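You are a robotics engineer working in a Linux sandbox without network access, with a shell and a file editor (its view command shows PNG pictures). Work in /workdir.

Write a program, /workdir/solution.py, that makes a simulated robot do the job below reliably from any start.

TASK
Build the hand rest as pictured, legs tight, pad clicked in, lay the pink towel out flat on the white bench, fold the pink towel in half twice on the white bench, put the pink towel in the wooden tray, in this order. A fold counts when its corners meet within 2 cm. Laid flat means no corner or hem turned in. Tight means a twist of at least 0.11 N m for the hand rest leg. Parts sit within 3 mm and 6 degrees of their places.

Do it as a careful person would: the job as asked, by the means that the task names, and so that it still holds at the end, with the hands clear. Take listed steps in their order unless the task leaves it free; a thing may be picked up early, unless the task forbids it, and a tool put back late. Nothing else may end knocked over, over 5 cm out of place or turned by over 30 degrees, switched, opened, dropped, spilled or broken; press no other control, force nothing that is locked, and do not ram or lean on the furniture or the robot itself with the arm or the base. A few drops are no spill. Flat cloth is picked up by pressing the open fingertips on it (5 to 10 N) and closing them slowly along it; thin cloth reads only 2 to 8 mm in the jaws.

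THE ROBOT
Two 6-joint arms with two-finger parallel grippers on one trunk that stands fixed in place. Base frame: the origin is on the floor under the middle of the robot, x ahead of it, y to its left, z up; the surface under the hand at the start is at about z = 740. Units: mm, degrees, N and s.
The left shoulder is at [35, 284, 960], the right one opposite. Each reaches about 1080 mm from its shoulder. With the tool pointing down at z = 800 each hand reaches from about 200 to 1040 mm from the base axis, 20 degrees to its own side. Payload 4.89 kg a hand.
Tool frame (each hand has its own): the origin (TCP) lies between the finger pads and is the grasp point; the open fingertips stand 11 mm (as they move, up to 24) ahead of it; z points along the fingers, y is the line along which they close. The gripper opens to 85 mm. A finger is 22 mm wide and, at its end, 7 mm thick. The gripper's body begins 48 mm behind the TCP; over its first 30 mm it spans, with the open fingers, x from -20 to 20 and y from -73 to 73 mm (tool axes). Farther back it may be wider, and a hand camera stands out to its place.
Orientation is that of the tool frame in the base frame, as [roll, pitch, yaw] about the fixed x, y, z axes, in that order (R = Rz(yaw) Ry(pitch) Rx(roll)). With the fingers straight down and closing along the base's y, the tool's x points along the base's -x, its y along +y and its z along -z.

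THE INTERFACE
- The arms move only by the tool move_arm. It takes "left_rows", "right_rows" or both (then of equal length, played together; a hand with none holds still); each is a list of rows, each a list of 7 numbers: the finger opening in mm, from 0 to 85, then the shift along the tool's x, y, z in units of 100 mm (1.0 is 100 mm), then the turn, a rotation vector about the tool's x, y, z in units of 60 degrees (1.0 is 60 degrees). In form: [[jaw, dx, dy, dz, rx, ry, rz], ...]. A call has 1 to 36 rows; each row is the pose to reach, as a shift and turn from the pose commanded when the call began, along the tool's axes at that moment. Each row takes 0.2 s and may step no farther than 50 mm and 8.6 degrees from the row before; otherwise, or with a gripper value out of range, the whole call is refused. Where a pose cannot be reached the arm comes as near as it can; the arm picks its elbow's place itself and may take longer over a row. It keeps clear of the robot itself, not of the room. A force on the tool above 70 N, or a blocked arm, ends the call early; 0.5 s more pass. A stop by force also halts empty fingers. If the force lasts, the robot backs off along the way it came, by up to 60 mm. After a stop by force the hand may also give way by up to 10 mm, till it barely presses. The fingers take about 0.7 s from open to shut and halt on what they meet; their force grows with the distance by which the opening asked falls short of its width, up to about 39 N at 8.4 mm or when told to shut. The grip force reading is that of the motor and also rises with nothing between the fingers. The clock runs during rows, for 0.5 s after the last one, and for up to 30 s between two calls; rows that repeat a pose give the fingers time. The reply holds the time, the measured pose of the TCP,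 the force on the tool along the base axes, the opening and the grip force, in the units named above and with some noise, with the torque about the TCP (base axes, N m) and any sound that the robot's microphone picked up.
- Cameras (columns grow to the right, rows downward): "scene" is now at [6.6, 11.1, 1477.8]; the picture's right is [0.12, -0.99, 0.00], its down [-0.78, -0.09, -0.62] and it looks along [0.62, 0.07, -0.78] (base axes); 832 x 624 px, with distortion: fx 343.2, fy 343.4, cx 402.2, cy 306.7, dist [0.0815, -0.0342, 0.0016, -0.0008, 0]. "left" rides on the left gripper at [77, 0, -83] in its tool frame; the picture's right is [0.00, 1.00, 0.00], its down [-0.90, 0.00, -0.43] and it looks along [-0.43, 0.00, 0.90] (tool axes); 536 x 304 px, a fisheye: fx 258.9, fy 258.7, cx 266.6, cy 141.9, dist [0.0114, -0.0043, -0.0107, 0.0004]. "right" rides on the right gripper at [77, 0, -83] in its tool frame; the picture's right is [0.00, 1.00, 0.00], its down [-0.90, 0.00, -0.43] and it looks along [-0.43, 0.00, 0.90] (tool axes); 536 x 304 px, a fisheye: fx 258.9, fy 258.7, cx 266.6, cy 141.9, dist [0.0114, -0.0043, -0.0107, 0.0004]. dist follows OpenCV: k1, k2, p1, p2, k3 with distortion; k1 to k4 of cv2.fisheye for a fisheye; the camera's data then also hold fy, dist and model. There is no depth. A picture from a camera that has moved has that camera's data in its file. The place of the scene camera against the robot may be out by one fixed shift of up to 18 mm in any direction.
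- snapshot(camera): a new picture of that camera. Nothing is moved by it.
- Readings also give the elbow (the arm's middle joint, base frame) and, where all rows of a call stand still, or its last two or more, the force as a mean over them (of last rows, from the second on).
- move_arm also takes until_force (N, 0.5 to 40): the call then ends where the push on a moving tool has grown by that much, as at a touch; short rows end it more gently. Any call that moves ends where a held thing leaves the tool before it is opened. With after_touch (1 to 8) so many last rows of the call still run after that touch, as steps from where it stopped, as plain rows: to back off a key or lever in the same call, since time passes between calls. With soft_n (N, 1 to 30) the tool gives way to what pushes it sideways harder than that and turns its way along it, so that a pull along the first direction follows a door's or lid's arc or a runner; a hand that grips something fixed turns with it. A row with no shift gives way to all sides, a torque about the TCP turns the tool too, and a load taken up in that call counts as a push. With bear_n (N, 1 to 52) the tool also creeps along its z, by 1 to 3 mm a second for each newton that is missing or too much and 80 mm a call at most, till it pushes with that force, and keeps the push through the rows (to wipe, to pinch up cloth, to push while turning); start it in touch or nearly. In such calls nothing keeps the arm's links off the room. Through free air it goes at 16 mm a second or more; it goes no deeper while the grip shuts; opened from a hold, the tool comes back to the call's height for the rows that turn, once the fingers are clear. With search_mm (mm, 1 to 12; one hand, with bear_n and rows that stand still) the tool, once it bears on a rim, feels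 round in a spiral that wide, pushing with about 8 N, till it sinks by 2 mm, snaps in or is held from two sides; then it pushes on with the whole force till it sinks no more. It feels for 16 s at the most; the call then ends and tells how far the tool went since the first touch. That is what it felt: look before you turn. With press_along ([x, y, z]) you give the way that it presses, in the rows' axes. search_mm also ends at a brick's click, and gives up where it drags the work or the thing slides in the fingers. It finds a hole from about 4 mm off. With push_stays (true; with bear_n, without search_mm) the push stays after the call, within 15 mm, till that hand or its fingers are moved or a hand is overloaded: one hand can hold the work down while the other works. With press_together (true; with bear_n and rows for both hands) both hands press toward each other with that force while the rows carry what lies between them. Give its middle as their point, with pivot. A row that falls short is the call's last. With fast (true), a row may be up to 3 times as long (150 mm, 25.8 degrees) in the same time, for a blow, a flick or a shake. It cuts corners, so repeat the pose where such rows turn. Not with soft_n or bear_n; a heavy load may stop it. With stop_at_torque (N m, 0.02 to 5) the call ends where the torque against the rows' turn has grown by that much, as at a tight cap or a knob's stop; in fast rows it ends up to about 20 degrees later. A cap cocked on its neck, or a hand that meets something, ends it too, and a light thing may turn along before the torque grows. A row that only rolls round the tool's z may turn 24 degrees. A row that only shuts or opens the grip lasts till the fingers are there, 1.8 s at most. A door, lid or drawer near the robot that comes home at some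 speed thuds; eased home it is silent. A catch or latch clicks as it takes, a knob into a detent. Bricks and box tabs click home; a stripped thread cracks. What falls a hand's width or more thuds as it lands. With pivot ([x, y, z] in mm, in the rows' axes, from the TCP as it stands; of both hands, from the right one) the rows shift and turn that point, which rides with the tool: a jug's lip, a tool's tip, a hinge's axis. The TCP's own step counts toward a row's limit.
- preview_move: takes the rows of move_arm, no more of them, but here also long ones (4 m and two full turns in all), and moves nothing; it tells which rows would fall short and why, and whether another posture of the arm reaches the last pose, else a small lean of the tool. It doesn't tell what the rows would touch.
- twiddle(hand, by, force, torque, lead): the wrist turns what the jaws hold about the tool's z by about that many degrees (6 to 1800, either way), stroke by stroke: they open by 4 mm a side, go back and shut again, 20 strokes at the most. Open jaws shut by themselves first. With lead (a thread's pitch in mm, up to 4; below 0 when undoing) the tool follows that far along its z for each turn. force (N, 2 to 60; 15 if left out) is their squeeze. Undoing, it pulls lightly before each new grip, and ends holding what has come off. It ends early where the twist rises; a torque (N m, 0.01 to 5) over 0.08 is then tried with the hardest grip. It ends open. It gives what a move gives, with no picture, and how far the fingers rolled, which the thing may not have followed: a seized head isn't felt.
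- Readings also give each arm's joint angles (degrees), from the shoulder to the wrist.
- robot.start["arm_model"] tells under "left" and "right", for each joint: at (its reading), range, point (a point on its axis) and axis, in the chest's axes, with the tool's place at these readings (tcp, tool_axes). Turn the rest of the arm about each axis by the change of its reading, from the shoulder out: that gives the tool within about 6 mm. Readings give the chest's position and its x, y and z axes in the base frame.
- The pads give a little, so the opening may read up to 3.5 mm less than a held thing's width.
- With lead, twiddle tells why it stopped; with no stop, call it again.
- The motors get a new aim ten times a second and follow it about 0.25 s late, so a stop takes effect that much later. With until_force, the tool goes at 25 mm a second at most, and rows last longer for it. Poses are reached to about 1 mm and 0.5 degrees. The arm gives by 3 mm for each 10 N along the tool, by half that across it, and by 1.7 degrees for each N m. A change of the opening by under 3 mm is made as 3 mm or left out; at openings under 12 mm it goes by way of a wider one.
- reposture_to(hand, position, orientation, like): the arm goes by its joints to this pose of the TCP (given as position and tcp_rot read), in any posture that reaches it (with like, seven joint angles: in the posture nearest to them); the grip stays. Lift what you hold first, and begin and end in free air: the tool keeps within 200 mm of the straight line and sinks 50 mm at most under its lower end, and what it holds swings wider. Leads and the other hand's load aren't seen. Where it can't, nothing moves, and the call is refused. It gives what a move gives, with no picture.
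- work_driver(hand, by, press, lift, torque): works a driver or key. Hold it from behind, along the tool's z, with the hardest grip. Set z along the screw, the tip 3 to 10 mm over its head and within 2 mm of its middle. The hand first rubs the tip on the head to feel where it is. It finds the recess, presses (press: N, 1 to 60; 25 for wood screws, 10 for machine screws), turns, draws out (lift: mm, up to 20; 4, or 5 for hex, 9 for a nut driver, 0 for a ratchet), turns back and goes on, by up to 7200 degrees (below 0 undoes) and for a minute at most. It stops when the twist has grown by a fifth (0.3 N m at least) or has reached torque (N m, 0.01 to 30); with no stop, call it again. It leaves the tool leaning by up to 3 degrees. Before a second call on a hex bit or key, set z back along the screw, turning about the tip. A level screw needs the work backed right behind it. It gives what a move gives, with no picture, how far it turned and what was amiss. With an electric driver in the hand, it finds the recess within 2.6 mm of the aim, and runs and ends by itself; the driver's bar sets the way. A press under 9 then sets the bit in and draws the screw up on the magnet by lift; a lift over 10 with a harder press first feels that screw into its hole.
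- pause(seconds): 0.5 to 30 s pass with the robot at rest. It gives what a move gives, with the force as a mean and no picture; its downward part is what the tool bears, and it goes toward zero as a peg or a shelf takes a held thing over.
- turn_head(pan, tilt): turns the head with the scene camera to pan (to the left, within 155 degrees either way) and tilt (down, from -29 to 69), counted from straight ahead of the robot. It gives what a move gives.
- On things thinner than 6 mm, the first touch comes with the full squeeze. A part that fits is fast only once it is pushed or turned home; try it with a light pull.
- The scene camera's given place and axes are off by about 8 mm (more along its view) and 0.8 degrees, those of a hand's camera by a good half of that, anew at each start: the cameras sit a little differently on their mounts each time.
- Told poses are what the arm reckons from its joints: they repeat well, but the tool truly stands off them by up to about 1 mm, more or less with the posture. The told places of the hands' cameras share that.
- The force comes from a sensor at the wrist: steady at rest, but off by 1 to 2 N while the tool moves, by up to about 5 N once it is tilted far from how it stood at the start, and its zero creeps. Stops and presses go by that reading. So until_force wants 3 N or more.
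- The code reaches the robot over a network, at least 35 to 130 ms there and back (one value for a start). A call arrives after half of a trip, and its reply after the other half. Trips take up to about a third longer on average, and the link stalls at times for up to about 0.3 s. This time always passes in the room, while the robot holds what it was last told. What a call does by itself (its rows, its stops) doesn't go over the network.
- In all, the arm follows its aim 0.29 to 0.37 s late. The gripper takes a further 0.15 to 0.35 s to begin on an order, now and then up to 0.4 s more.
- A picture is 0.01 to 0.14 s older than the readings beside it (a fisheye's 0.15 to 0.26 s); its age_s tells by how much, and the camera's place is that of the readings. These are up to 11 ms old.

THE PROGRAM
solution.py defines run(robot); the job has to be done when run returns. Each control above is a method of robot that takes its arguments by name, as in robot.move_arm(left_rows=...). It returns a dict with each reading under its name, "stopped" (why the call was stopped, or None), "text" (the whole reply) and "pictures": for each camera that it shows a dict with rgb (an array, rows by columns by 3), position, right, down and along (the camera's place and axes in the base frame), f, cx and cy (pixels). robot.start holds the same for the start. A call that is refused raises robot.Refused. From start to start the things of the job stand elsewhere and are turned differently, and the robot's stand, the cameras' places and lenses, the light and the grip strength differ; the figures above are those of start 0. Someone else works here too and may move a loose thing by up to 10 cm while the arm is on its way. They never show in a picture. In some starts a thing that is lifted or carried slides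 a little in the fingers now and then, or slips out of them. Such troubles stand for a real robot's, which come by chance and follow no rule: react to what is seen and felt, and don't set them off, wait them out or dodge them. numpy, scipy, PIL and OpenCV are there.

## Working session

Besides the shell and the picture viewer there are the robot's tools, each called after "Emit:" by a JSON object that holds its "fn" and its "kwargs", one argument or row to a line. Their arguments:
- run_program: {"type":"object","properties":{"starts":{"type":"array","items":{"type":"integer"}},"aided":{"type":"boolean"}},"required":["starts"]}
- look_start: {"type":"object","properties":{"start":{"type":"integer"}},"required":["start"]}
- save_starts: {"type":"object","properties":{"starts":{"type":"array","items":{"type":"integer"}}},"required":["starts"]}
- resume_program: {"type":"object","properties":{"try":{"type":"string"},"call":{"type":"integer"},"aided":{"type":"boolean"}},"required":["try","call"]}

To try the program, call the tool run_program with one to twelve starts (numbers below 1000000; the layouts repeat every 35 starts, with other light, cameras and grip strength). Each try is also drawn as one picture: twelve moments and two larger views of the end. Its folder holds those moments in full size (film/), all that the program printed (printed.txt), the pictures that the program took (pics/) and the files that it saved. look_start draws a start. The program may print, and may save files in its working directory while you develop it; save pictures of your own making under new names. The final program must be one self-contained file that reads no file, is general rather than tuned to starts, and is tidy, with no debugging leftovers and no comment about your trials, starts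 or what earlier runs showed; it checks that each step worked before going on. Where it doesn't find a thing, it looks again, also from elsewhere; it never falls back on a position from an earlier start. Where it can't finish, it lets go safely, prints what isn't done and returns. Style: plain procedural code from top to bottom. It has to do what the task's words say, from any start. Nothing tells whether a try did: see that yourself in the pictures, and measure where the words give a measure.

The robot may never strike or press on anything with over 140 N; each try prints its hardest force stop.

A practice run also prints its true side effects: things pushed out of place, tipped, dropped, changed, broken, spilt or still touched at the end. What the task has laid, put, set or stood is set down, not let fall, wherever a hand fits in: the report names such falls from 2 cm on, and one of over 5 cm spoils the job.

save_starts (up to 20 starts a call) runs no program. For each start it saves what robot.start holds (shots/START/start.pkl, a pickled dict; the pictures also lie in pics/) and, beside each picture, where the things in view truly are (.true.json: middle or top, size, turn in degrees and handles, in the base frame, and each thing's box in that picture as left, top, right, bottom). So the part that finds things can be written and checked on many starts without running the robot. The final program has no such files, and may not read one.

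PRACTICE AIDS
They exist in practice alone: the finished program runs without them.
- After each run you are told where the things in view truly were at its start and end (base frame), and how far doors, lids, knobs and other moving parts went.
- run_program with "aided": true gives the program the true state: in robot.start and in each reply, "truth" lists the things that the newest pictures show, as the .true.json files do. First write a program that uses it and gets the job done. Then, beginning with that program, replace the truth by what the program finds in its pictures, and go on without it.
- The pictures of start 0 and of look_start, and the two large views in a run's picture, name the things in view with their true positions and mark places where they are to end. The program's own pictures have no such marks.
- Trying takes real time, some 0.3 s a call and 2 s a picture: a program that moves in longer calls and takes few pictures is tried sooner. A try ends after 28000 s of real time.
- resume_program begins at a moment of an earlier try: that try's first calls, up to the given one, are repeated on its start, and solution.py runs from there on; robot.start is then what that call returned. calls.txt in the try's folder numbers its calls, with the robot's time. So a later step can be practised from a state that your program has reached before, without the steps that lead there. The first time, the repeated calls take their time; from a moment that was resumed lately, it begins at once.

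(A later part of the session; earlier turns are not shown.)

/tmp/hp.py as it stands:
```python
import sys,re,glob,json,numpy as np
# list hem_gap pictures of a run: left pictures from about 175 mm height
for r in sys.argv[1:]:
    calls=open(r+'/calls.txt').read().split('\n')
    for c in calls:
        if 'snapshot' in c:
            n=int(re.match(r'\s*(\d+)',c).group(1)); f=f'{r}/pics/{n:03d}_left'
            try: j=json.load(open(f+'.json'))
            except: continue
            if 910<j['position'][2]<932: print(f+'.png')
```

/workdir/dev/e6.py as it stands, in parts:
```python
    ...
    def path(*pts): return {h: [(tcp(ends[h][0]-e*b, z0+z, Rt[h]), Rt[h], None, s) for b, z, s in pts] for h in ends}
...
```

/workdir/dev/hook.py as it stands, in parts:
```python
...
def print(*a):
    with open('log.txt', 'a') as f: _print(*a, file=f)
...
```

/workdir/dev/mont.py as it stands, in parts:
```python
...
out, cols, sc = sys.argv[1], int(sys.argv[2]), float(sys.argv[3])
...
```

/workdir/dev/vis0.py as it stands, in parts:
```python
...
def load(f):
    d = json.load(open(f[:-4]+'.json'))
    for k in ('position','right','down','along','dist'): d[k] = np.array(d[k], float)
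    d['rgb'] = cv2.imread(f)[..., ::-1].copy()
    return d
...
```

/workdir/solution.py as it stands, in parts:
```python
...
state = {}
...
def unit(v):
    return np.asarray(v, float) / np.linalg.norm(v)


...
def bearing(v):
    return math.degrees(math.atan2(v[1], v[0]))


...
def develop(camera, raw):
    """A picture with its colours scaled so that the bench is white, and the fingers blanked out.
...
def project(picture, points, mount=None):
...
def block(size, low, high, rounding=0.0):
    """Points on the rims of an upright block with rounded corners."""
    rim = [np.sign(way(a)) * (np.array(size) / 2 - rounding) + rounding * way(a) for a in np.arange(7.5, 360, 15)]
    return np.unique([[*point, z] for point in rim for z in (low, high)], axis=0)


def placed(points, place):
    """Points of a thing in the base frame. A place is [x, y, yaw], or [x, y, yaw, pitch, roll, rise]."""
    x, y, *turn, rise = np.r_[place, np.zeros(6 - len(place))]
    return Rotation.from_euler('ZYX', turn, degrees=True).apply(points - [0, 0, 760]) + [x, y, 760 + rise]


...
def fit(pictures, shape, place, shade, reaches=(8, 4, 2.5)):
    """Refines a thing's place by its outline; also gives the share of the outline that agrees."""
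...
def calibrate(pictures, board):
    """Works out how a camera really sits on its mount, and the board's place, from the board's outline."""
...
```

Emit:
{"fn": "run_program", "kwargs": {
  "starts": [350,351,353,354,357,359,361,363,365,367,369,377]
}}

```text
start 350: the program ran to its end; ended at 587 s after 183 calls; force stops 0; side effects: none; picture: runs/050_start350/film.png
truly, at the start (base frame, mm): hand rest deck middle [595.0, -247.0, 754.0], turned 0.0 degrees; hand rest leg middle [406.0, -189.0, 780.0], turned 178.0 degrees; hand rest leg middle [413.0, -134.0, 780.0], turned 120.0 degrees; wrist pad middle [614.0, -386.0, 762.0], turned 30.0 degrees; pink towel middle [575.0, 72.0, 768.0], its own corners [[490.0, 154.0, 743.0], [628.0, 97.0, 743.0], [506.0, -35.0, 744.0], [587.0, 177.0, 743.0]], 20% lying open; white bench top [745.0, 90.0, 740.0], turned 90.0 degrees; wooden tray top [534.0, 455.0, 746.0], turned -73.0 degrees; purple work board middle [550.0, -245.0, 747.0], turned -90.0 degrees; hand rest base middle [595.0, -153.0, 756.0], turned 0.0 degrees
truly, at the end (base frame, mm): hand rest deck middle [594.0, -155.0, 825.0], turned -1.0 degrees; hand rest leg middle [659.0, -156.0, 792.0], turned -180.0 degrees; hand rest leg middle [529.0, -153.0, 792.0], turned 123.0 degrees; wrist pad middle [585.0, -150.0, 848.0], turned -5.0 degrees; pink towel middle [575.0, 72.0, 768.0], its own corners [[490.0, 154.0, 743.0], [628.0, 97.0, 743.0], [506.0, -35.0, 744.0], [587.0, 177.0, 743.0]], 20% lying open; white bench top [745.0, 90.0, 740.0], turned 90.0 degrees; wooden tray top [534.0, 455.0, 746.0], turned -73.0 degrees; wooden tray middle [534.0, 455.0, 754.0], turned -73.0 degrees
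Stopped: the pad does not click in. Not done: build the hand rest, lay the towel flat, fold the towel twice, put the towel in the tray.

start 351: the program ran to its end; ended at 886 s after 348 calls; force stops 0; side effects: none; picture: runs/050_start351/film.png
truly, at the start (base frame, mm): hand rest deck middle [595.0, -297.0, 754.0], turned 0.0 degrees; hand rest leg middle [415.0, -249.0, 780.0], turned 111.0 degrees; hand rest leg middle [404.0, -344.0, 780.0], turned -112.0 degrees; wrist pad middle [595.0, -385.0, 762.0], turned 0.0 degrees; pink towel middle [541.0, 83.0, 764.0], its own corners [[464.0, 154.0, 743.0], [574.0, 82.0, 742.0], [455.0, -15.0, 756.0], [564.0, 208.0, 743.0]], 23% lying open; white bench top [745.0, 40.0, 740.0], turned 90.0 degrees; wooden tray top [527.0, 394.0, 746.0], turned -110.0 degrees; purple work board middle [550.0, -295.0, 747.0], turned -90.0 degrees; hand rest base middle [595.0, -203.0, 756.0], turned 0.0 degrees; wooden tray middle [527.0, 394.0, 754.0], turned -110.0 degrees
truly, at the end (base frame, mm): hand rest deck middle [595.0, -202.0, 825.0], turned 0.0 degrees; hand rest leg middle [660.0, -202.0, 792.0], turned 115.0 degrees; hand rest leg middle [530.0, -203.0, 792.0], turned -108.0 degrees; wrist pad middle [595.0, -202.0, 843.0], turned 0.0 degrees; pink towel middle [522.0, 411.0, 758.0], its own corners [[453.0, 488.0, 765.0], [469.0, 499.0, 749.0], [445.0, 496.0, 749.0], [437.0, 490.0, 754.0]], 26% lying open; white bench top [745.0, 40.0, 740.0], turned 90.0 degrees; wooden tray top [527.0, 394.0, 746.0], turned -110.0 degrees; wooden tray middle [527.0, 394.0, 754.0], turned -110.0 degrees
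The job is done.

start 353: the program ran to its end; ended at 903 s after 345 calls; force stops 0; side effects: none; picture: runs/050_start353/film.png
truly, at the start (base frame, mm): hand rest deck middle [545.0, -247.0, 754.0], turned 0.0 degrees; hand rest leg middle [347.0, -138.0, 780.0], turned -117.0 degrees; hand rest leg middle [338.0, -262.0, 780.0], turned 152.0 degrees; wrist pad middle [447.0, -351.0, 762.0], turned 0.0 degrees; pink towel middle [468.0, 66.0, 767.0], its own corners [[388.0, 154.0, 743.0], [528.0, 73.0, 743.0], [381.0, -12.0, 743.0], [447.0, 192.0, 750.0]], 23% lying open; white bench top [695.0, 90.0, 740.0], turned 90.0 degrees; wooden tray top [489.0, 362.0, 746.0], turned -105.0 degrees; leaflet middle [856.0, 429.0, 873.0], turned -96.0 degrees; wooden tray middle [489.0, 362.0, 754.0], turned -105.0 degrees; purple work board middle [500.0, -245.0, 747.0], turned -90.0 degrees; hand rest base middle [545.0, -153.0, 756.0], turned 0.0 degrees
truly, at the end (base frame, mm): hand rest deck middle [538.0, -165.0, 825.0], turned -1.0 degrees; hand rest leg middle [474.0, -164.0, 792.0], turned -113.0 degrees; hand rest leg middle [604.0, -166.0, 792.0], turned 156.0 degrees; wrist pad middle [538.0, -165.0, 843.0], turned 0.0 degrees; pink towel middle [490.0, 372.0, 758.0], its own corners [[403.0, 445.0, 753.0], [402.0, 450.0, 759.0], [418.0, 447.0, 771.0], [408.0, 447.0, 749.0]], 26% lying open; white bench top [695.0, 90.0, 740.0], turned 90.0 degrees; wooden tray top [489.0, 362.0, 746.0], turned -105.0 degrees; wooden tray middle [489.0, 362.0, 754.0], turned -105.0 degrees
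The job is done.

start 354: the program ran to its end; ended at 2095 s after 968 calls; force stops 0; side effects: none; picture: runs/050_start354/film.png
truly, at the start (base frame, mm): hand rest deck middle [545.0, -197.0, 754.0], turned 0.0 degrees; hand rest leg middle [412.0, -180.0, 780.0], turned -95.0 degrees; hand rest leg middle [364.0, -75.0, 780.0], turned -13.0 degrees; wrist pad middle [429.0, -339.0, 761.0], turned -4.0 degrees; pink towel middle [432.0, 165.0, 768.0], its own corners [[358.0, 259.0, 743.0], [489.0, 191.0, 743.0], [366.0, 64.0, 743.0], [462.0, 239.0, 784.0]], 18% lying open; white bench top [695.0, 140.0, 740.0], turned 90.0 degrees; wooden tray top [504.0, 504.0, 746.0], turned -108.0 degrees; purple work board middle [500.0, -195.0, 747.0], turned -90.0 degrees; hand rest base middle [545.0, -103.0, 756.0], turned 0.0 degrees; leaflet middle [902.0, 418.0, 873.0], turned -100.0 degrees; wooden tray middle [504.0, 504.0, 754.0], turned -108.0 degrees
truly, at the end (base frame, mm): hand rest deck middle [545.0, -103.0, 825.0], turned 1.0 degrees; hand rest leg middle [609.0, -103.0, 792.0], turned -90.0 degrees; hand rest leg middle [479.0, -103.0, 792.0], turned -9.0 degrees; wrist pad middle [545.0, -103.0, 844.0], turned 0.0 degrees; pink towel middle [494.0, 516.0, 758.0], its own corners [[423.0, 592.0, 769.0], [414.0, 594.0, 750.0], [410.0, 595.0, 756.0], [409.0, 596.0, 762.0]], 26% lying open; white bench top [695.0, 140.0, 740.0], turned 90.0 degrees; wooden tray top [504.0, 504.0, 746.0], turned -108.0 degrees; wooden tray middle [504.0, 504.0, 754.0], turned -108.0 degrees
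The job is done.

start 357: the program ran to its end; ended at 1060 s after 434 calls; force stops 0; side effects: none; picture: runs/050_start357/film.png
truly, at the start (base frame, mm): hand rest deck middle [645.0, -297.0, 754.0], turned 0.0 degrees; hand rest leg middle [502.0, -219.0, 780.0], turned -153.0 degrees; hand rest leg middle [444.0, -267.0, 780.0], turned 40.0 degrees; wrist pad middle [645.0, -385.0, 762.0], turned 0.0 degrees; pink towel middle [614.0, 59.0, 762.0], its own corners [[537.0, 137.0, 743.0], [641.0, 63.0, 742.0], [548.0, -57.0, 743.0], [649.0, 188.0, 744.0]], 27% lying open; white bench top [795.0, 40.0, 740.0], turned 90.0 degrees; wooden tray top [583.0, 401.0, 746.0], turned -83.0 degrees; hand rest base middle [645.0, -203.0, 756.0], turned 0.0 degrees; purple work board middle [600.0, -295.0, 747.0], turned -90.0 degrees; wooden tray middle [583.0, 401.0, 754.0], turned -83.0 degrees
truly, at the end (base frame, mm): hand rest deck middle [643.0, -202.0, 825.0], turned 0.0 degrees; hand rest leg middle [579.0, -203.0, 792.0], turned -151.0 degrees; hand rest leg middle [709.0, -202.0, 792.0], turned 44.0 degrees; wrist pad middle [643.0, -202.0, 844.0], turned 0.0 degrees; pink towel middle [574.0, 405.0, 760.0], its own corners [[470.0, 446.0, 757.0], [469.0, 439.0, 752.0], [488.0, 450.0, 749.0], [479.0, 450.0, 785.0]], 26% lying open; white bench top [795.0, 40.0, 740.0], turned 90.0 degrees; wooden tray top [583.0, 401.0, 746.0], turned -83.0 degrees; wooden tray middle [583.0, 401.0, 754.0], turned -83.0 degrees
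The job is done.

start 359: the program ran to its end; ended at 740 s after 285 calls; force stops 0; side effects: none; picture: runs/050_start359/film.png
truly, at the start (base frame, mm): hand rest deck middle [595.0, -197.0, 754.0], turned 0.0 degrees; hand rest leg middle [445.0, -84.0, 780.0], turned 118.0 degrees; hand rest leg middle [392.0, -93.0, 780.0], turned 128.0 degrees; wrist pad middle [609.0, -325.0, 762.0], turned 166.0 degrees; pink towel middle [550.0, 113.0, 764.0], its own corners [[468.0, 206.0, 743.0], [603.0, 134.0, 743.0], [479.0, 5.0, 743.0], [590.0, 228.0, 745.0]], 24% lying open; white bench top [745.0, 140.0, 740.0], turned 90.0 degrees; wooden tray top [503.0, 459.0, 746.0], turned -93.0 degrees; hand rest base middle [595.0, -103.0, 756.0], turned 0.0 degrees; purple work board middle [550.0, -195.0, 747.0], turned -90.0 degrees; wooden tray middle [503.0, 459.0, 754.0], turned -93.0 degrees; leaflet middle [883.0, 484.0, 873.0], turned -84.0 degrees
truly, at the end (base frame, mm): hand rest deck middle [595.0, -103.0, 825.0], turned -1.0 degrees; hand rest leg middle [659.0, -105.0, 792.0], turned 120.0 degrees; hand rest leg middle [529.0, -103.0, 792.0], turned 131.0 degrees; wrist pad middle [595.0, -103.0, 843.0], turned 179.0 degrees; pink towel middle [504.0, 464.0, 760.0], its own corners [[407.0, 517.0, 754.0], [401.0, 520.0, 758.0], [417.0, 530.0, 768.0], [408.0, 513.0, 749.0]], 26% lying open; white bench top [745.0, 140.0, 740.0], turned 90.0 degrees; wooden tray top [503.0, 459.0, 746.0], turned -93.0 degrees; wooden tray middle [503.0, 459.0, 754.0], turned -93.0 degrees
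The job is done.

start 361: the program ran to its end; ended at 802 s after 309 calls; force stops 0; side effects: none; picture: runs/050_start361/film.png
truly, at the start (base frame, mm): hand rest deck middle [645.0, -197.0, 754.0], turned 0.0 degrees; hand rest leg middle [511.0, -119.0, 780.0], turned -101.0 degrees; hand rest leg middle [489.0, -174.0, 780.0], turned -60.0 degrees; wrist pad middle [675.0, -333.0, 762.0], turned -45.0 degrees; pink towel middle [576.0, 175.0, 765.0], its own corners [[497.0, 268.0, 743.0], [617.0, 181.0, 742.0], [491.0, 104.0, 743.0], [613.0, 286.0, 744.0]], 24% lying open; white bench top [795.0, 140.0, 740.0], turned 90.0 degrees; wooden tray top [610.0, 482.0, 746.0], turned -85.0 degrees; purple work board middle [600.0, -195.0, 747.0], turned -90.0 degrees; hand rest base middle [645.0, -103.0, 756.0], turned 0.0 degrees; wooden tray middle [610.0, 482.0, 754.0], turned -85.0 degrees
truly, at the end (base frame, mm): hand rest deck middle [644.0, -106.0, 825.0], turned -1.0 degrees; hand rest leg middle [708.0, -107.0, 792.0], turned -97.0 degrees; hand rest leg middle [578.0, -105.0, 792.0], turned -59.0 degrees; wrist pad middle [644.0, -106.0, 843.0], turned -1.0 degrees; pink towel middle [598.0, 489.0, 760.0], its own corners [[493.0, 525.0, 759.0], [494.0, 522.0, 750.0], [511.0, 525.0, 749.0], [505.0, 532.0, 789.0]], 25% lying open; white bench top [795.0, 140.0, 740.0], turned 90.0 degrees; wooden tray top [610.0, 482.0, 746.0], turned -85.0 degrees; wooden tray middle [610.0, 482.0, 754.0], turned -85.0 degrees
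The job is done.

start 363: the program ran to its end; ended at 756 s after 278 calls; force stops 0; side effects: none; picture: runs/050_start363/film.png
truly, at the start (base frame, mm): hand rest deck middle [545.0, -147.0, 754.0], turned 0.0 degrees; hand rest leg middle [367.0, -184.0, 780.0], turned -60.0 degrees; hand rest leg middle [377.0, -63.0, 780.0], turned 155.0 degrees; wrist pad middle [545.0, -235.0, 762.0], turned 0.0 degrees; pink towel middle [438.0, 238.0, 766.0], its own corners [[356.0, 332.0, 743.0], [488.0, 263.0, 743.0], [380.0, 113.0, 745.0], [449.0, 349.0, 743.0]], 21% lying open; white bench top [695.0, 190.0, 740.0], turned 90.0 degrees; wooden tray top [495.0, 567.0, 746.0], turned -81.0 degrees; wooden tray middle [495.0, 567.0, 754.0], turned -81.0 degrees; hand rest base middle [545.0, -53.0, 756.0], turned 0.0 degrees; purple work board middle [500.0, -145.0, 747.0], turned -90.0 degrees; leaflet middle [839.0, 551.0, 873.0], turned -86.0 degrees
truly, at the end (base frame, mm): hand rest deck middle [546.0, -56.0, 825.0], turned -1.0 degrees; hand rest leg middle [610.0, -57.0, 792.0], turned -58.0 degrees; hand rest leg middle [480.0, -54.0, 792.0], turned 157.0 degrees; wrist pad middle [546.0, -56.0, 843.0], turned 0.0 degrees; pink towel middle [496.0, 576.0, 758.0], its own corners [[384.0, 613.0, 749.0], [386.0, 615.0, 761.0], [402.0, 621.0, 771.0], [397.0, 615.0, 749.0]], 27% lying open; white bench top [695.0, 190.0, 740.0], turned 90.0 degrees; wooden tray top [495.0, 567.0, 746.0], turned -81.0 degrees; wooden tray middle [495.0, 567.0, 754.0], turned -81.0 degrees
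The job is done.

start 365: the program ran to its end; ended at 786 s after 280 calls; force stops 0; side effects: none; picture: runs/050_start365/film.png
truly, at the start (base frame, mm): hand rest deck middle [495.0, -247.0, 754.0], turned 0.0 degrees; hand rest leg middle [296.0, -205.0, 780.0], turned -113.0 degrees; hand rest leg middle [370.0, -143.0, 780.0], turned 14.0 degrees; wrist pad middle [495.0, -335.0, 762.0], turned 0.0 degrees; pink towel middle [418.0, 26.0, 768.0], its own corners [[334.0, 111.0, 743.0], [469.0, 45.0, 743.0], [366.0, -93.0, 745.0], [442.0, 125.0, 743.0]], 20% lying open; white bench top [645.0, 90.0, 740.0], turned 90.0 degrees; wooden tray top [479.0, 342.0, 746.0], turned -97.0 degrees; purple work board middle [450.0, -245.0, 747.0], turned -90.0 degrees; hand rest base middle [495.0, -153.0, 756.0], turned 0.0 degrees; wooden tray middle [479.0, 342.0, 754.0], turned -97.0 degrees
truly, at the end (base frame, mm): hand rest deck middle [495.0, -155.0, 825.0], turned 0.0 degrees; hand rest leg middle [430.0, -154.0, 792.0], turned -113.0 degrees; hand rest leg middle [560.0, -155.0, 792.0], turned 18.0 degrees; wrist pad middle [495.0, -155.0, 843.0], turned 0.0 degrees; pink towel middle [473.0, 350.0, 759.0], its own corners [[373.0, 408.0, 755.0], [376.0, 409.0, 763.0], [387.0, 410.0, 771.0], [379.0, 406.0, 750.0]], 26% lying open; white bench top [645.0, 90.0, 740.0], turned 90.0 degrees; wooden tray top [479.0, 342.0, 746.0], turned -97.0 degrees; wooden tray middle [479.0, 342.0, 754.0], turned -97.0 degrees
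The job is done.

start 367: the program ran to its end; ended at 1109 s after 453 calls; force stops 0; side effects: none; picture: runs/050_start367/film.png
truly, at the start (base frame, mm): hand rest deck middle [495.0, -147.0, 754.0], turned 0.0 degrees; hand rest leg middle [308.0, -49.0, 780.0], turned -2.0 degrees; hand rest leg middle [369.0, -24.0, 780.0], turned 76.0 degrees; wrist pad middle [472.0, -241.0, 762.0], turned 177.0 degrees; pink towel middle [450.0, 228.0, 768.0], its own corners [[386.0, 324.0, 743.0], [511.0, 234.0, 743.0], [354.0, 156.0, 761.0], [461.0, 354.0, 749.0]], 21% lying open; white bench top [645.0, 190.0, 740.0], turned 90.0 degrees; wooden tray top [459.0, 530.0, 746.0], turned -113.0 degrees; hand rest base middle [495.0, -53.0, 756.0], turned 0.0 degrees; wooden tray middle [459.0, 530.0, 754.0], turned -113.0 degrees; purple work board middle [450.0, -145.0, 747.0], turned -90.0 degrees; leaflet middle [800.0, 539.0, 873.0], turned -90.0 degrees
truly, at the end (base frame, mm): hand rest deck middle [494.0, -52.0, 825.0], turned 0.0 degrees; hand rest leg middle [430.0, -52.0, 792.0], turned 1.0 degrees; hand rest leg middle [560.0, -53.0, 792.0], turned 78.0 degrees; wrist pad middle [494.0, -52.0, 843.0], turned -180.0 degrees; pink towel middle [456.0, 538.0, 759.0], its own corners [[401.0, 627.0, 768.0], [393.0, 624.0, 749.0], [383.0, 628.0, 753.0], [386.0, 632.0, 759.0]], 26% lying open; white bench top [645.0, 190.0, 740.0], turned 90.0 degrees; wooden tray top [459.0, 530.0, 746.0], turned -113.0 degrees; wooden tray middle [459.0, 530.0, 754.0], turned -113.0 degrees
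The job is done.

start 369: the program ran to its end; ended at 786 s after 298 calls; force stops 0; side effects: none; picture: runs/050_start369/film.png
truly, at the start (base frame, mm): hand rest deck middle [364.0, -250.0, 754.0], turned -2.0 degrees; hand rest leg middle [262.0, -175.0, 780.0], turned -169.0 degrees; hand rest leg middle [321.0, -160.0, 780.0], turned -83.0 degrees; wrist pad middle [445.0, -335.0, 762.0], turned 0.0 degrees; pink towel middle [423.0, 82.0, 766.0], its own corners [[356.0, 181.0, 743.0], [481.0, 95.0, 743.0], [333.0, -25.0, 749.0], [467.0, 195.0, 743.0]], 23% lying open; white bench top [595.0, 90.0, 740.0], turned 90.0 degrees; wooden tray top [399.0, 386.0, 746.0], turned -62.0 degrees; leaflet middle [718.0, 432.0, 873.0], turned -99.0 degrees; wooden tray middle [399.0, 386.0, 754.0], turned -62.0 degrees
truly, at the end (base frame, mm): hand rest deck middle [444.0, -152.0, 825.0], turned 0.0 degrees; hand rest leg middle [379.0, -152.0, 792.0], turned -166.0 degrees; hand rest leg middle [509.0, -153.0, 792.0], turned -81.0 degrees; wrist pad middle [444.0, -152.0, 843.0], turned 0.0 degrees; pink towel middle [401.0, 398.0, 758.0], its own corners [[285.0, 395.0, 759.0], [287.0, 398.0, 754.0], [291.0, 403.0, 749.0], [295.0, 409.0, 770.0]], 26% lying open; white bench top [595.0, 90.0, 740.0], turned 90.0 degrees; wooden tray top [399.0, 386.0, 746.0], turned -62.0 degrees; wooden tray middle [399.0, 386.0, 754.0], turned -62.0 degrees
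The job is done.

start 377: the program ran to its end; ended at 1050 s after 449 calls; force stops 0; side effects: none; picture: runs/050_start377/film.png
truly, at the start (base frame, mm): hand rest deck middle [545.0, -297.0, 754.0], turned 0.0 degrees; hand rest leg middle [402.0, -269.0, 780.0], turned 116.0 degrees; hand rest leg middle [334.0, -224.0, 780.0], turned -33.0 degrees; wrist pad middle [554.0, -422.0, 762.0], turned 35.0 degrees; pink towel middle [455.0, 101.0, 766.0], its own corners [[370.0, 179.0, 743.0], [510.0, 126.0, 743.0], [390.0, -1.0, 743.0], [437.0, 225.0, 751.0]], 19% lying open; white bench top [695.0, 40.0, 740.0], turned 90.0 degrees; wooden tray top [536.0, 348.0, 746.0], turned -85.0 degrees; wooden tray middle [536.0, 348.0, 754.0], turned -85.0 degrees; hand rest base middle [545.0, -203.0, 756.0], turned 0.0 degrees; purple work board middle [500.0, -295.0, 747.0], turned -90.0 degrees; leaflet middle [897.0, 375.0, 873.0], turned -106.0 degrees
truly, at the end (base frame, mm): hand rest deck middle [544.0, -203.0, 825.0], turned 0.0 degrees; hand rest leg middle [610.0, -203.0, 792.0], turned 117.0 degrees; hand rest leg middle [480.0, -203.0, 792.0], turned -29.0 degrees; wrist pad middle [544.0, -203.0, 843.0], turned 0.0 degrees; pink towel middle [538.0, 357.0, 759.0], its own corners [[428.0, 395.0, 759.0], [427.0, 395.0, 753.0], [436.0, 394.0, 749.0], [443.0, 397.0, 775.0]], 26% lying open; white bench top [695.0, 40.0, 740.0], turned 90.0 degrees; wooden tray top [536.0, 348.0, 746.0], turned -85.0 degrees; wooden tray middle [536.0, 348.0, 754.0], turned -85.0 degrees
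The job is done.
```

```bash
cd /workdir; python3 - <<'E'
import numpy as np, itertools
C={351:[[453.0, 488.0, 765.0], [469.0, 499.0, 749.0], [445.0, 496.0, 749.0], [437.0, 490.0, 754.0]],
353:[[403.0, 445.0, 753.0], [402.0, 450.0, 759.0], [418.0, 447.0, 771.0], [408.0, 447.0, 749.0]],
354:[[423.0, 592.0, 769.0], [414.0, 594.0, 750.0], [410.0, 595.0, 756.0], [409.0, 596.0, 762.0]],
357:[[470.0, 446.0, 757.0], [469.0, 439.0, 752.0], [488.0, 450.0, 749.0], [479.0, 450.0, 785.0]],
359:[[407.0, 517.0, 754.0], [401.0, 520.0, 758.0], [417.0, 530.0, 768.0], [408.0, 513.0, 749.0]],
361:[[493.0, 525.0, 759.0], [494.0, 522.0, 750.0], [511.0, 525.0, 749.0], [505.0, 532.0, 789.0]],
363:[[384.0, 613.0, 749.0], [386.0, 615.0, 761.0], [402.0, 621.0, 771.0], [397.0, 615.0, 749.0]],
365:[[373.0, 408.0, 755.0], [376.0, 409.0, 763.0], [387.0, 410.0, 771.0], [379.0, 406.0, 750.0]],
367:[[401.0, 627.0, 768.0], [393.0, 624.0, 749.0], [383.0, 628.0, 753.0], [386.0, 632.0, 759.0]],
369:[[285.0, 395.0, 759.0], [287.0, 398.0, 754.0], [291.0, 403.0, 749.0], [295.0, 409.0, 770.0]],
377:[[428.0, 395.0, 759.0], [427.0, 395.0, 753.0], [436.0, 394.0, 749.0], [443.0, 397.0, 775.0]]}
for k,c in C.items():
    c=np.array(c); print(k, round(max(np.linalg.norm((a-b)[:2]) for a,b in itertools.combinations(c,2)),1), '3d', round(max(np.linalg.norm((a-b)) for a,b in itertools.combinations(c,2)),1))
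E
cat dev/hp.py; cat dev/mont.py; python3 - <<'E'
L=[l.split() for l in open('/workdir/runs/050_start350/calls.txt')]
t0=0;out=[]
for l in L:
    t=float(l[1]); 
    out.append(f"{l[0]}:{l[3][:4]}{t-t0:.1f}"); t0=t
print(' '.join(out[105:]))
E
python3 - <<'E'
import json,glob
fs=sorted(glob.glob('/workdir/runs/050_start350/pics/*_right.json'),key=lambda f:int(f.split('/')[-1].split('_')[0]))
for f in fs[28:]:
    j=json.load(open(f)); print(f.split('/')[-1][:3],[round(x) for x in j['position']],end=' | ')
E
```

```text
351 33.2 3d 33.6
353 16.3 3d 24.2
354 14.6 3d 21.1
357 22.0 3d 37.1
359 19.2 3d 27.0
361 18.0 3d 41.7
363 19.7 3d 29.5
365 14.1 3d 22.8
367 18.0 3d 23.5
369 17.2 3d 22.2
377 16.1 3d 27.3
import sys,glob,json,numpy as np
for r in sys.argv[1:]:
    out=[]; last=None
    for f in sorted(glob.glob(r+'/pics/*_left.json')):
        j=json.load(open(f)); j=j.get('camera',j)
        ok=908<j['position'][2]<934 and abs(np.degrees(np.arccos(-j['along'][2]))-31)<2
        if ok and last: out[-1]=f[:-4]+'png'
        elif ok: out.append(f[:-4]+'png')
        last=ok
    print('\n'.join(out))
#!/usr/bin/env python3
# mont.py out cols scale [-r] files...
import sys, cv2, numpy as np, os
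out, cols, sc = sys.argv[1], int(sys.argv[2]), float(sys.argv[3])
fs = sys.argv[4:]
rot = False
if fs[0] == '-r': rot = True; fs = fs[1:]
ims = []
for f in fs:
    im = cv2.imread(f)
    if rot: im = cv2.rotate(im, cv2.ROTATE_180)
    im = cv2.resize(im, None, fx=sc, fy=sc, interpolation=cv2.INTER_CUBIC if sc > 1 else cv2.INTER_AREA)
    parts = f.split('/')
    lab = (parts[1][:3] + ' ' if parts[0] == 'runs' else '') + os.path.basename(f)[:-4]
    cv2.putText(im, lab, (4, 14), 0, 0.5, (0, 0, 0), 3); cv2.putText(im, lab, (4, 14), 0, 0.5, (0, 255, 255), 1)
    ims.append(im)
H = max(i.shape[0] for i in ims); W = max(i.shape[1] for i in ims)
rows = (len(ims) + cols - 1)//cols
M = np.zeros((rows*H, cols*W, 3), np.uint8)
for k, i in enumerate(ims):
    M[k//cols*H:k//cols*H+i.shape[0], k % cols*W:k % cols*W+i.shape[1]] = i
cv2.imwrite(out, M)
106:move4.3 107:snap0.1 108:move6.7 109:snap0.1 110:move4.6 111:snap0.0 112:move1.5 113:move2.7 114:move2.7 115:move2.3 116:move4.0 117:move1.3 118:move2.0 119:move2.1 120:move1.5 121:move2.5 122:snap0.1 123:move2.7 124:snap0.0 125:move4.3 126:snap0.0 127:move6.7 128:snap0.1 129:move4.1 130:snap0.1 131:move2.7 132:snap0.1 133:move5.2 134:snap0.0 135:move6.7 136:snap0.1 137:move4.6 138:snap0.0 139:move1.5 140:move2.7 141:move2.8 142:move2.9 143:move4.7 144:move2.7 145:move2.2 146:move2.5 147:move1.5 148:move3.1 149:snap0.1 150:move2.7 151:snap0.0 152:move4.2 153:snap0.1 154:move6.7 155:snap0.1 156:move4.1 157:snap0.1 158:move2.8 159:snap0.1 160:move5.2 161:snap0.1 162:move6.7 163:snap0.0 164:move4.6 165:snap0.1 166:move1.4 167:move2.5 168:move2.7 169:move2.7 170:move4.4 171:move1.5 172:move1.9 173:move2.3 174:move16.9 175:move2.5 176:move1.5 177:move1.7 178:move2.6 179:move2.3 180:move16.8 181:move2.6 182:move1.4 183:move4.9
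119 [610, -355, 1186] | 121 [592, -174, 976] | 124 [592, -134, 977] | 126 [479, -154, 1186] | 128 [610, -356, 1186] | 130 [592, -267, 982] | 132 [592, -225, 982] | 135 [471, -246, 907] | 147 [480, -155, 1185] | 149 [610, -355, 1186] | 151 [592, -176, 1053] | 153 [592, -123, 1054] | 155 [480, -155, 1187] | 157 [610, -356, 1186] | 160 [686, -372, 1027] | 162 [540, -400, 1026] | 164 [506, -446, 900] | 176 [481, -157, 1188] | 178 [610, -354, 1186] | 180 [592, -180, 1053] | 183 [592, -126, 1053] | 185 [480, -155, 1186] | 187 [610, -356, 1186] | 189 [677, -324, 1026] | 191 [531, -352, 1027] | 193 [498, -396, 906] | 
```

View /workdir/runs/050_start350/film.png

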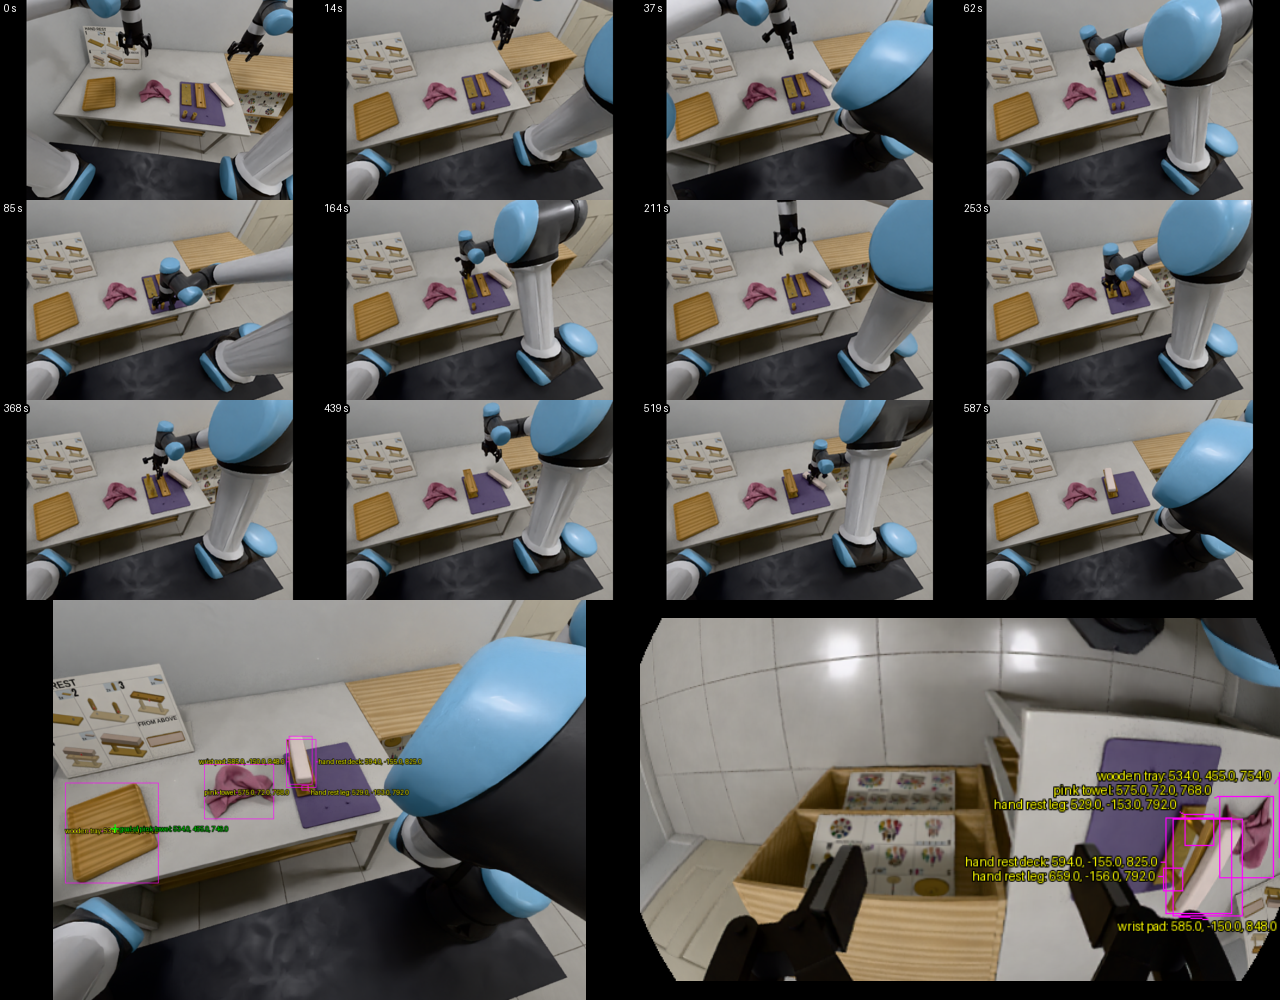

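```bash
cd /workdir; python3 - <<'E'
import sys,json,glob,cv2,numpy as np
sys.path.insert(0,'/workdir')
import solution as S
np.set_printoptions(precision=1,suppress=True)
S.state.update(cast={},opening={'left':85,'right':85},mount={c:np.zeros(9) for c in ('left','right','scene')})
def load(n,cam='right',r='050_start350'):
    f=f'runs/{r}/pics/{n:03d}_{cam}'
    j=json.load(open(f+'.json')); j['rgb']=cv2.imread(f+'.png')[...,::-1]
    return S.develop(cam,j)
ns=sorted(int(f.split('/')[-1][:3]) for f in glob.glob('runs/050_start350/pics/*_right.json'))
print(ns[:12])
print(S.calibrate([load(n) for n in ns[3:7]],np.array([550,-245,-90.])),S.state['mount']['right'])
ims=[]
for pair in ((160,162),(189,191)):
    load(157)
    P=[load(n) for n in pair]
    g=[p['position'][:2]+S.unit(p['axes'][2][:2])*280*np.tan(np.radians(5)) for p in P]
    place=np.r_[np.mean(g,0),S.bearing(g[0]-g[1])]
    sh=S.block(S.PAD,748,776,7)
    out=S.fit(P,sh,np.r_[place,0,0,0],S.blush,(12,6,4,2.5)); print(place,out)
    for p,n in zip(P,pair):
        im=cv2.imread(f'runs/050_start350/pics/{n:03d}_right.png')
        h=cv2.convexHull(S.project(p,S.placed(sh,out[0])).astype(np.float32)).reshape(-1,2)
        for q in h: cv2.circle(im,tuple(np.int32(q+.5)),0,(0,0,255))
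        ims.append(im)
for pair in ((151,153),(180,183)): print(S.fit([load(n) for n in pair],S.block(S.DECK,817,833),[594,-155,0],S.yellowness))
ims+=[cv2.imread(f'runs/050_start350/pics/{n:03d}_right.png') for n in (164,193)]
cv2.imwrite('w/pad350.png',cv2.resize(np.vstack([np.hstack(ims[i:i+2]) for i in (0,2,4)]),None,fx=1.3,fy=1.3))
E
fs=""; for s in 351 357 361 353; do fs="$fs $(ls runs/050_start$s/pics/*_left.png | tail -6)"; done; python3 dev/mont.py w/ends.png 3 0.9 $(for s in 351 357 361; do ls runs/050_start$s/pics/*_left.png | tail -6; done)
```

```text
[0, 7, 10, 13, 16, 18, 21, 34, 36, 39, 42, 44]
(array([ 557.8, -229.7,  -90.2]), np.float64(0.08148810696424638)) [10.6  3.9 11.5 -0.2  0.8  0.2  0.   0.  -0.1]
[ 613.1 -386.    30.1] (array([ 593.1, -395.6,   29.6,   -1.7,   11. ,   47.8]), np.float64(0.006467199748703096))
[ 604.1 -338.    29.9] (array([ 606.4, -335.7,   29.5,   -0.1,    0. ,   -0. ]), np.float64(0.005988023952095809))
(array([ 596.7, -159.3,   -0.2]), np.float64(0.30466830466830463))
(array([ 595.6, -159.8,   -0.1]), np.float64(0.30514705882352944))
```

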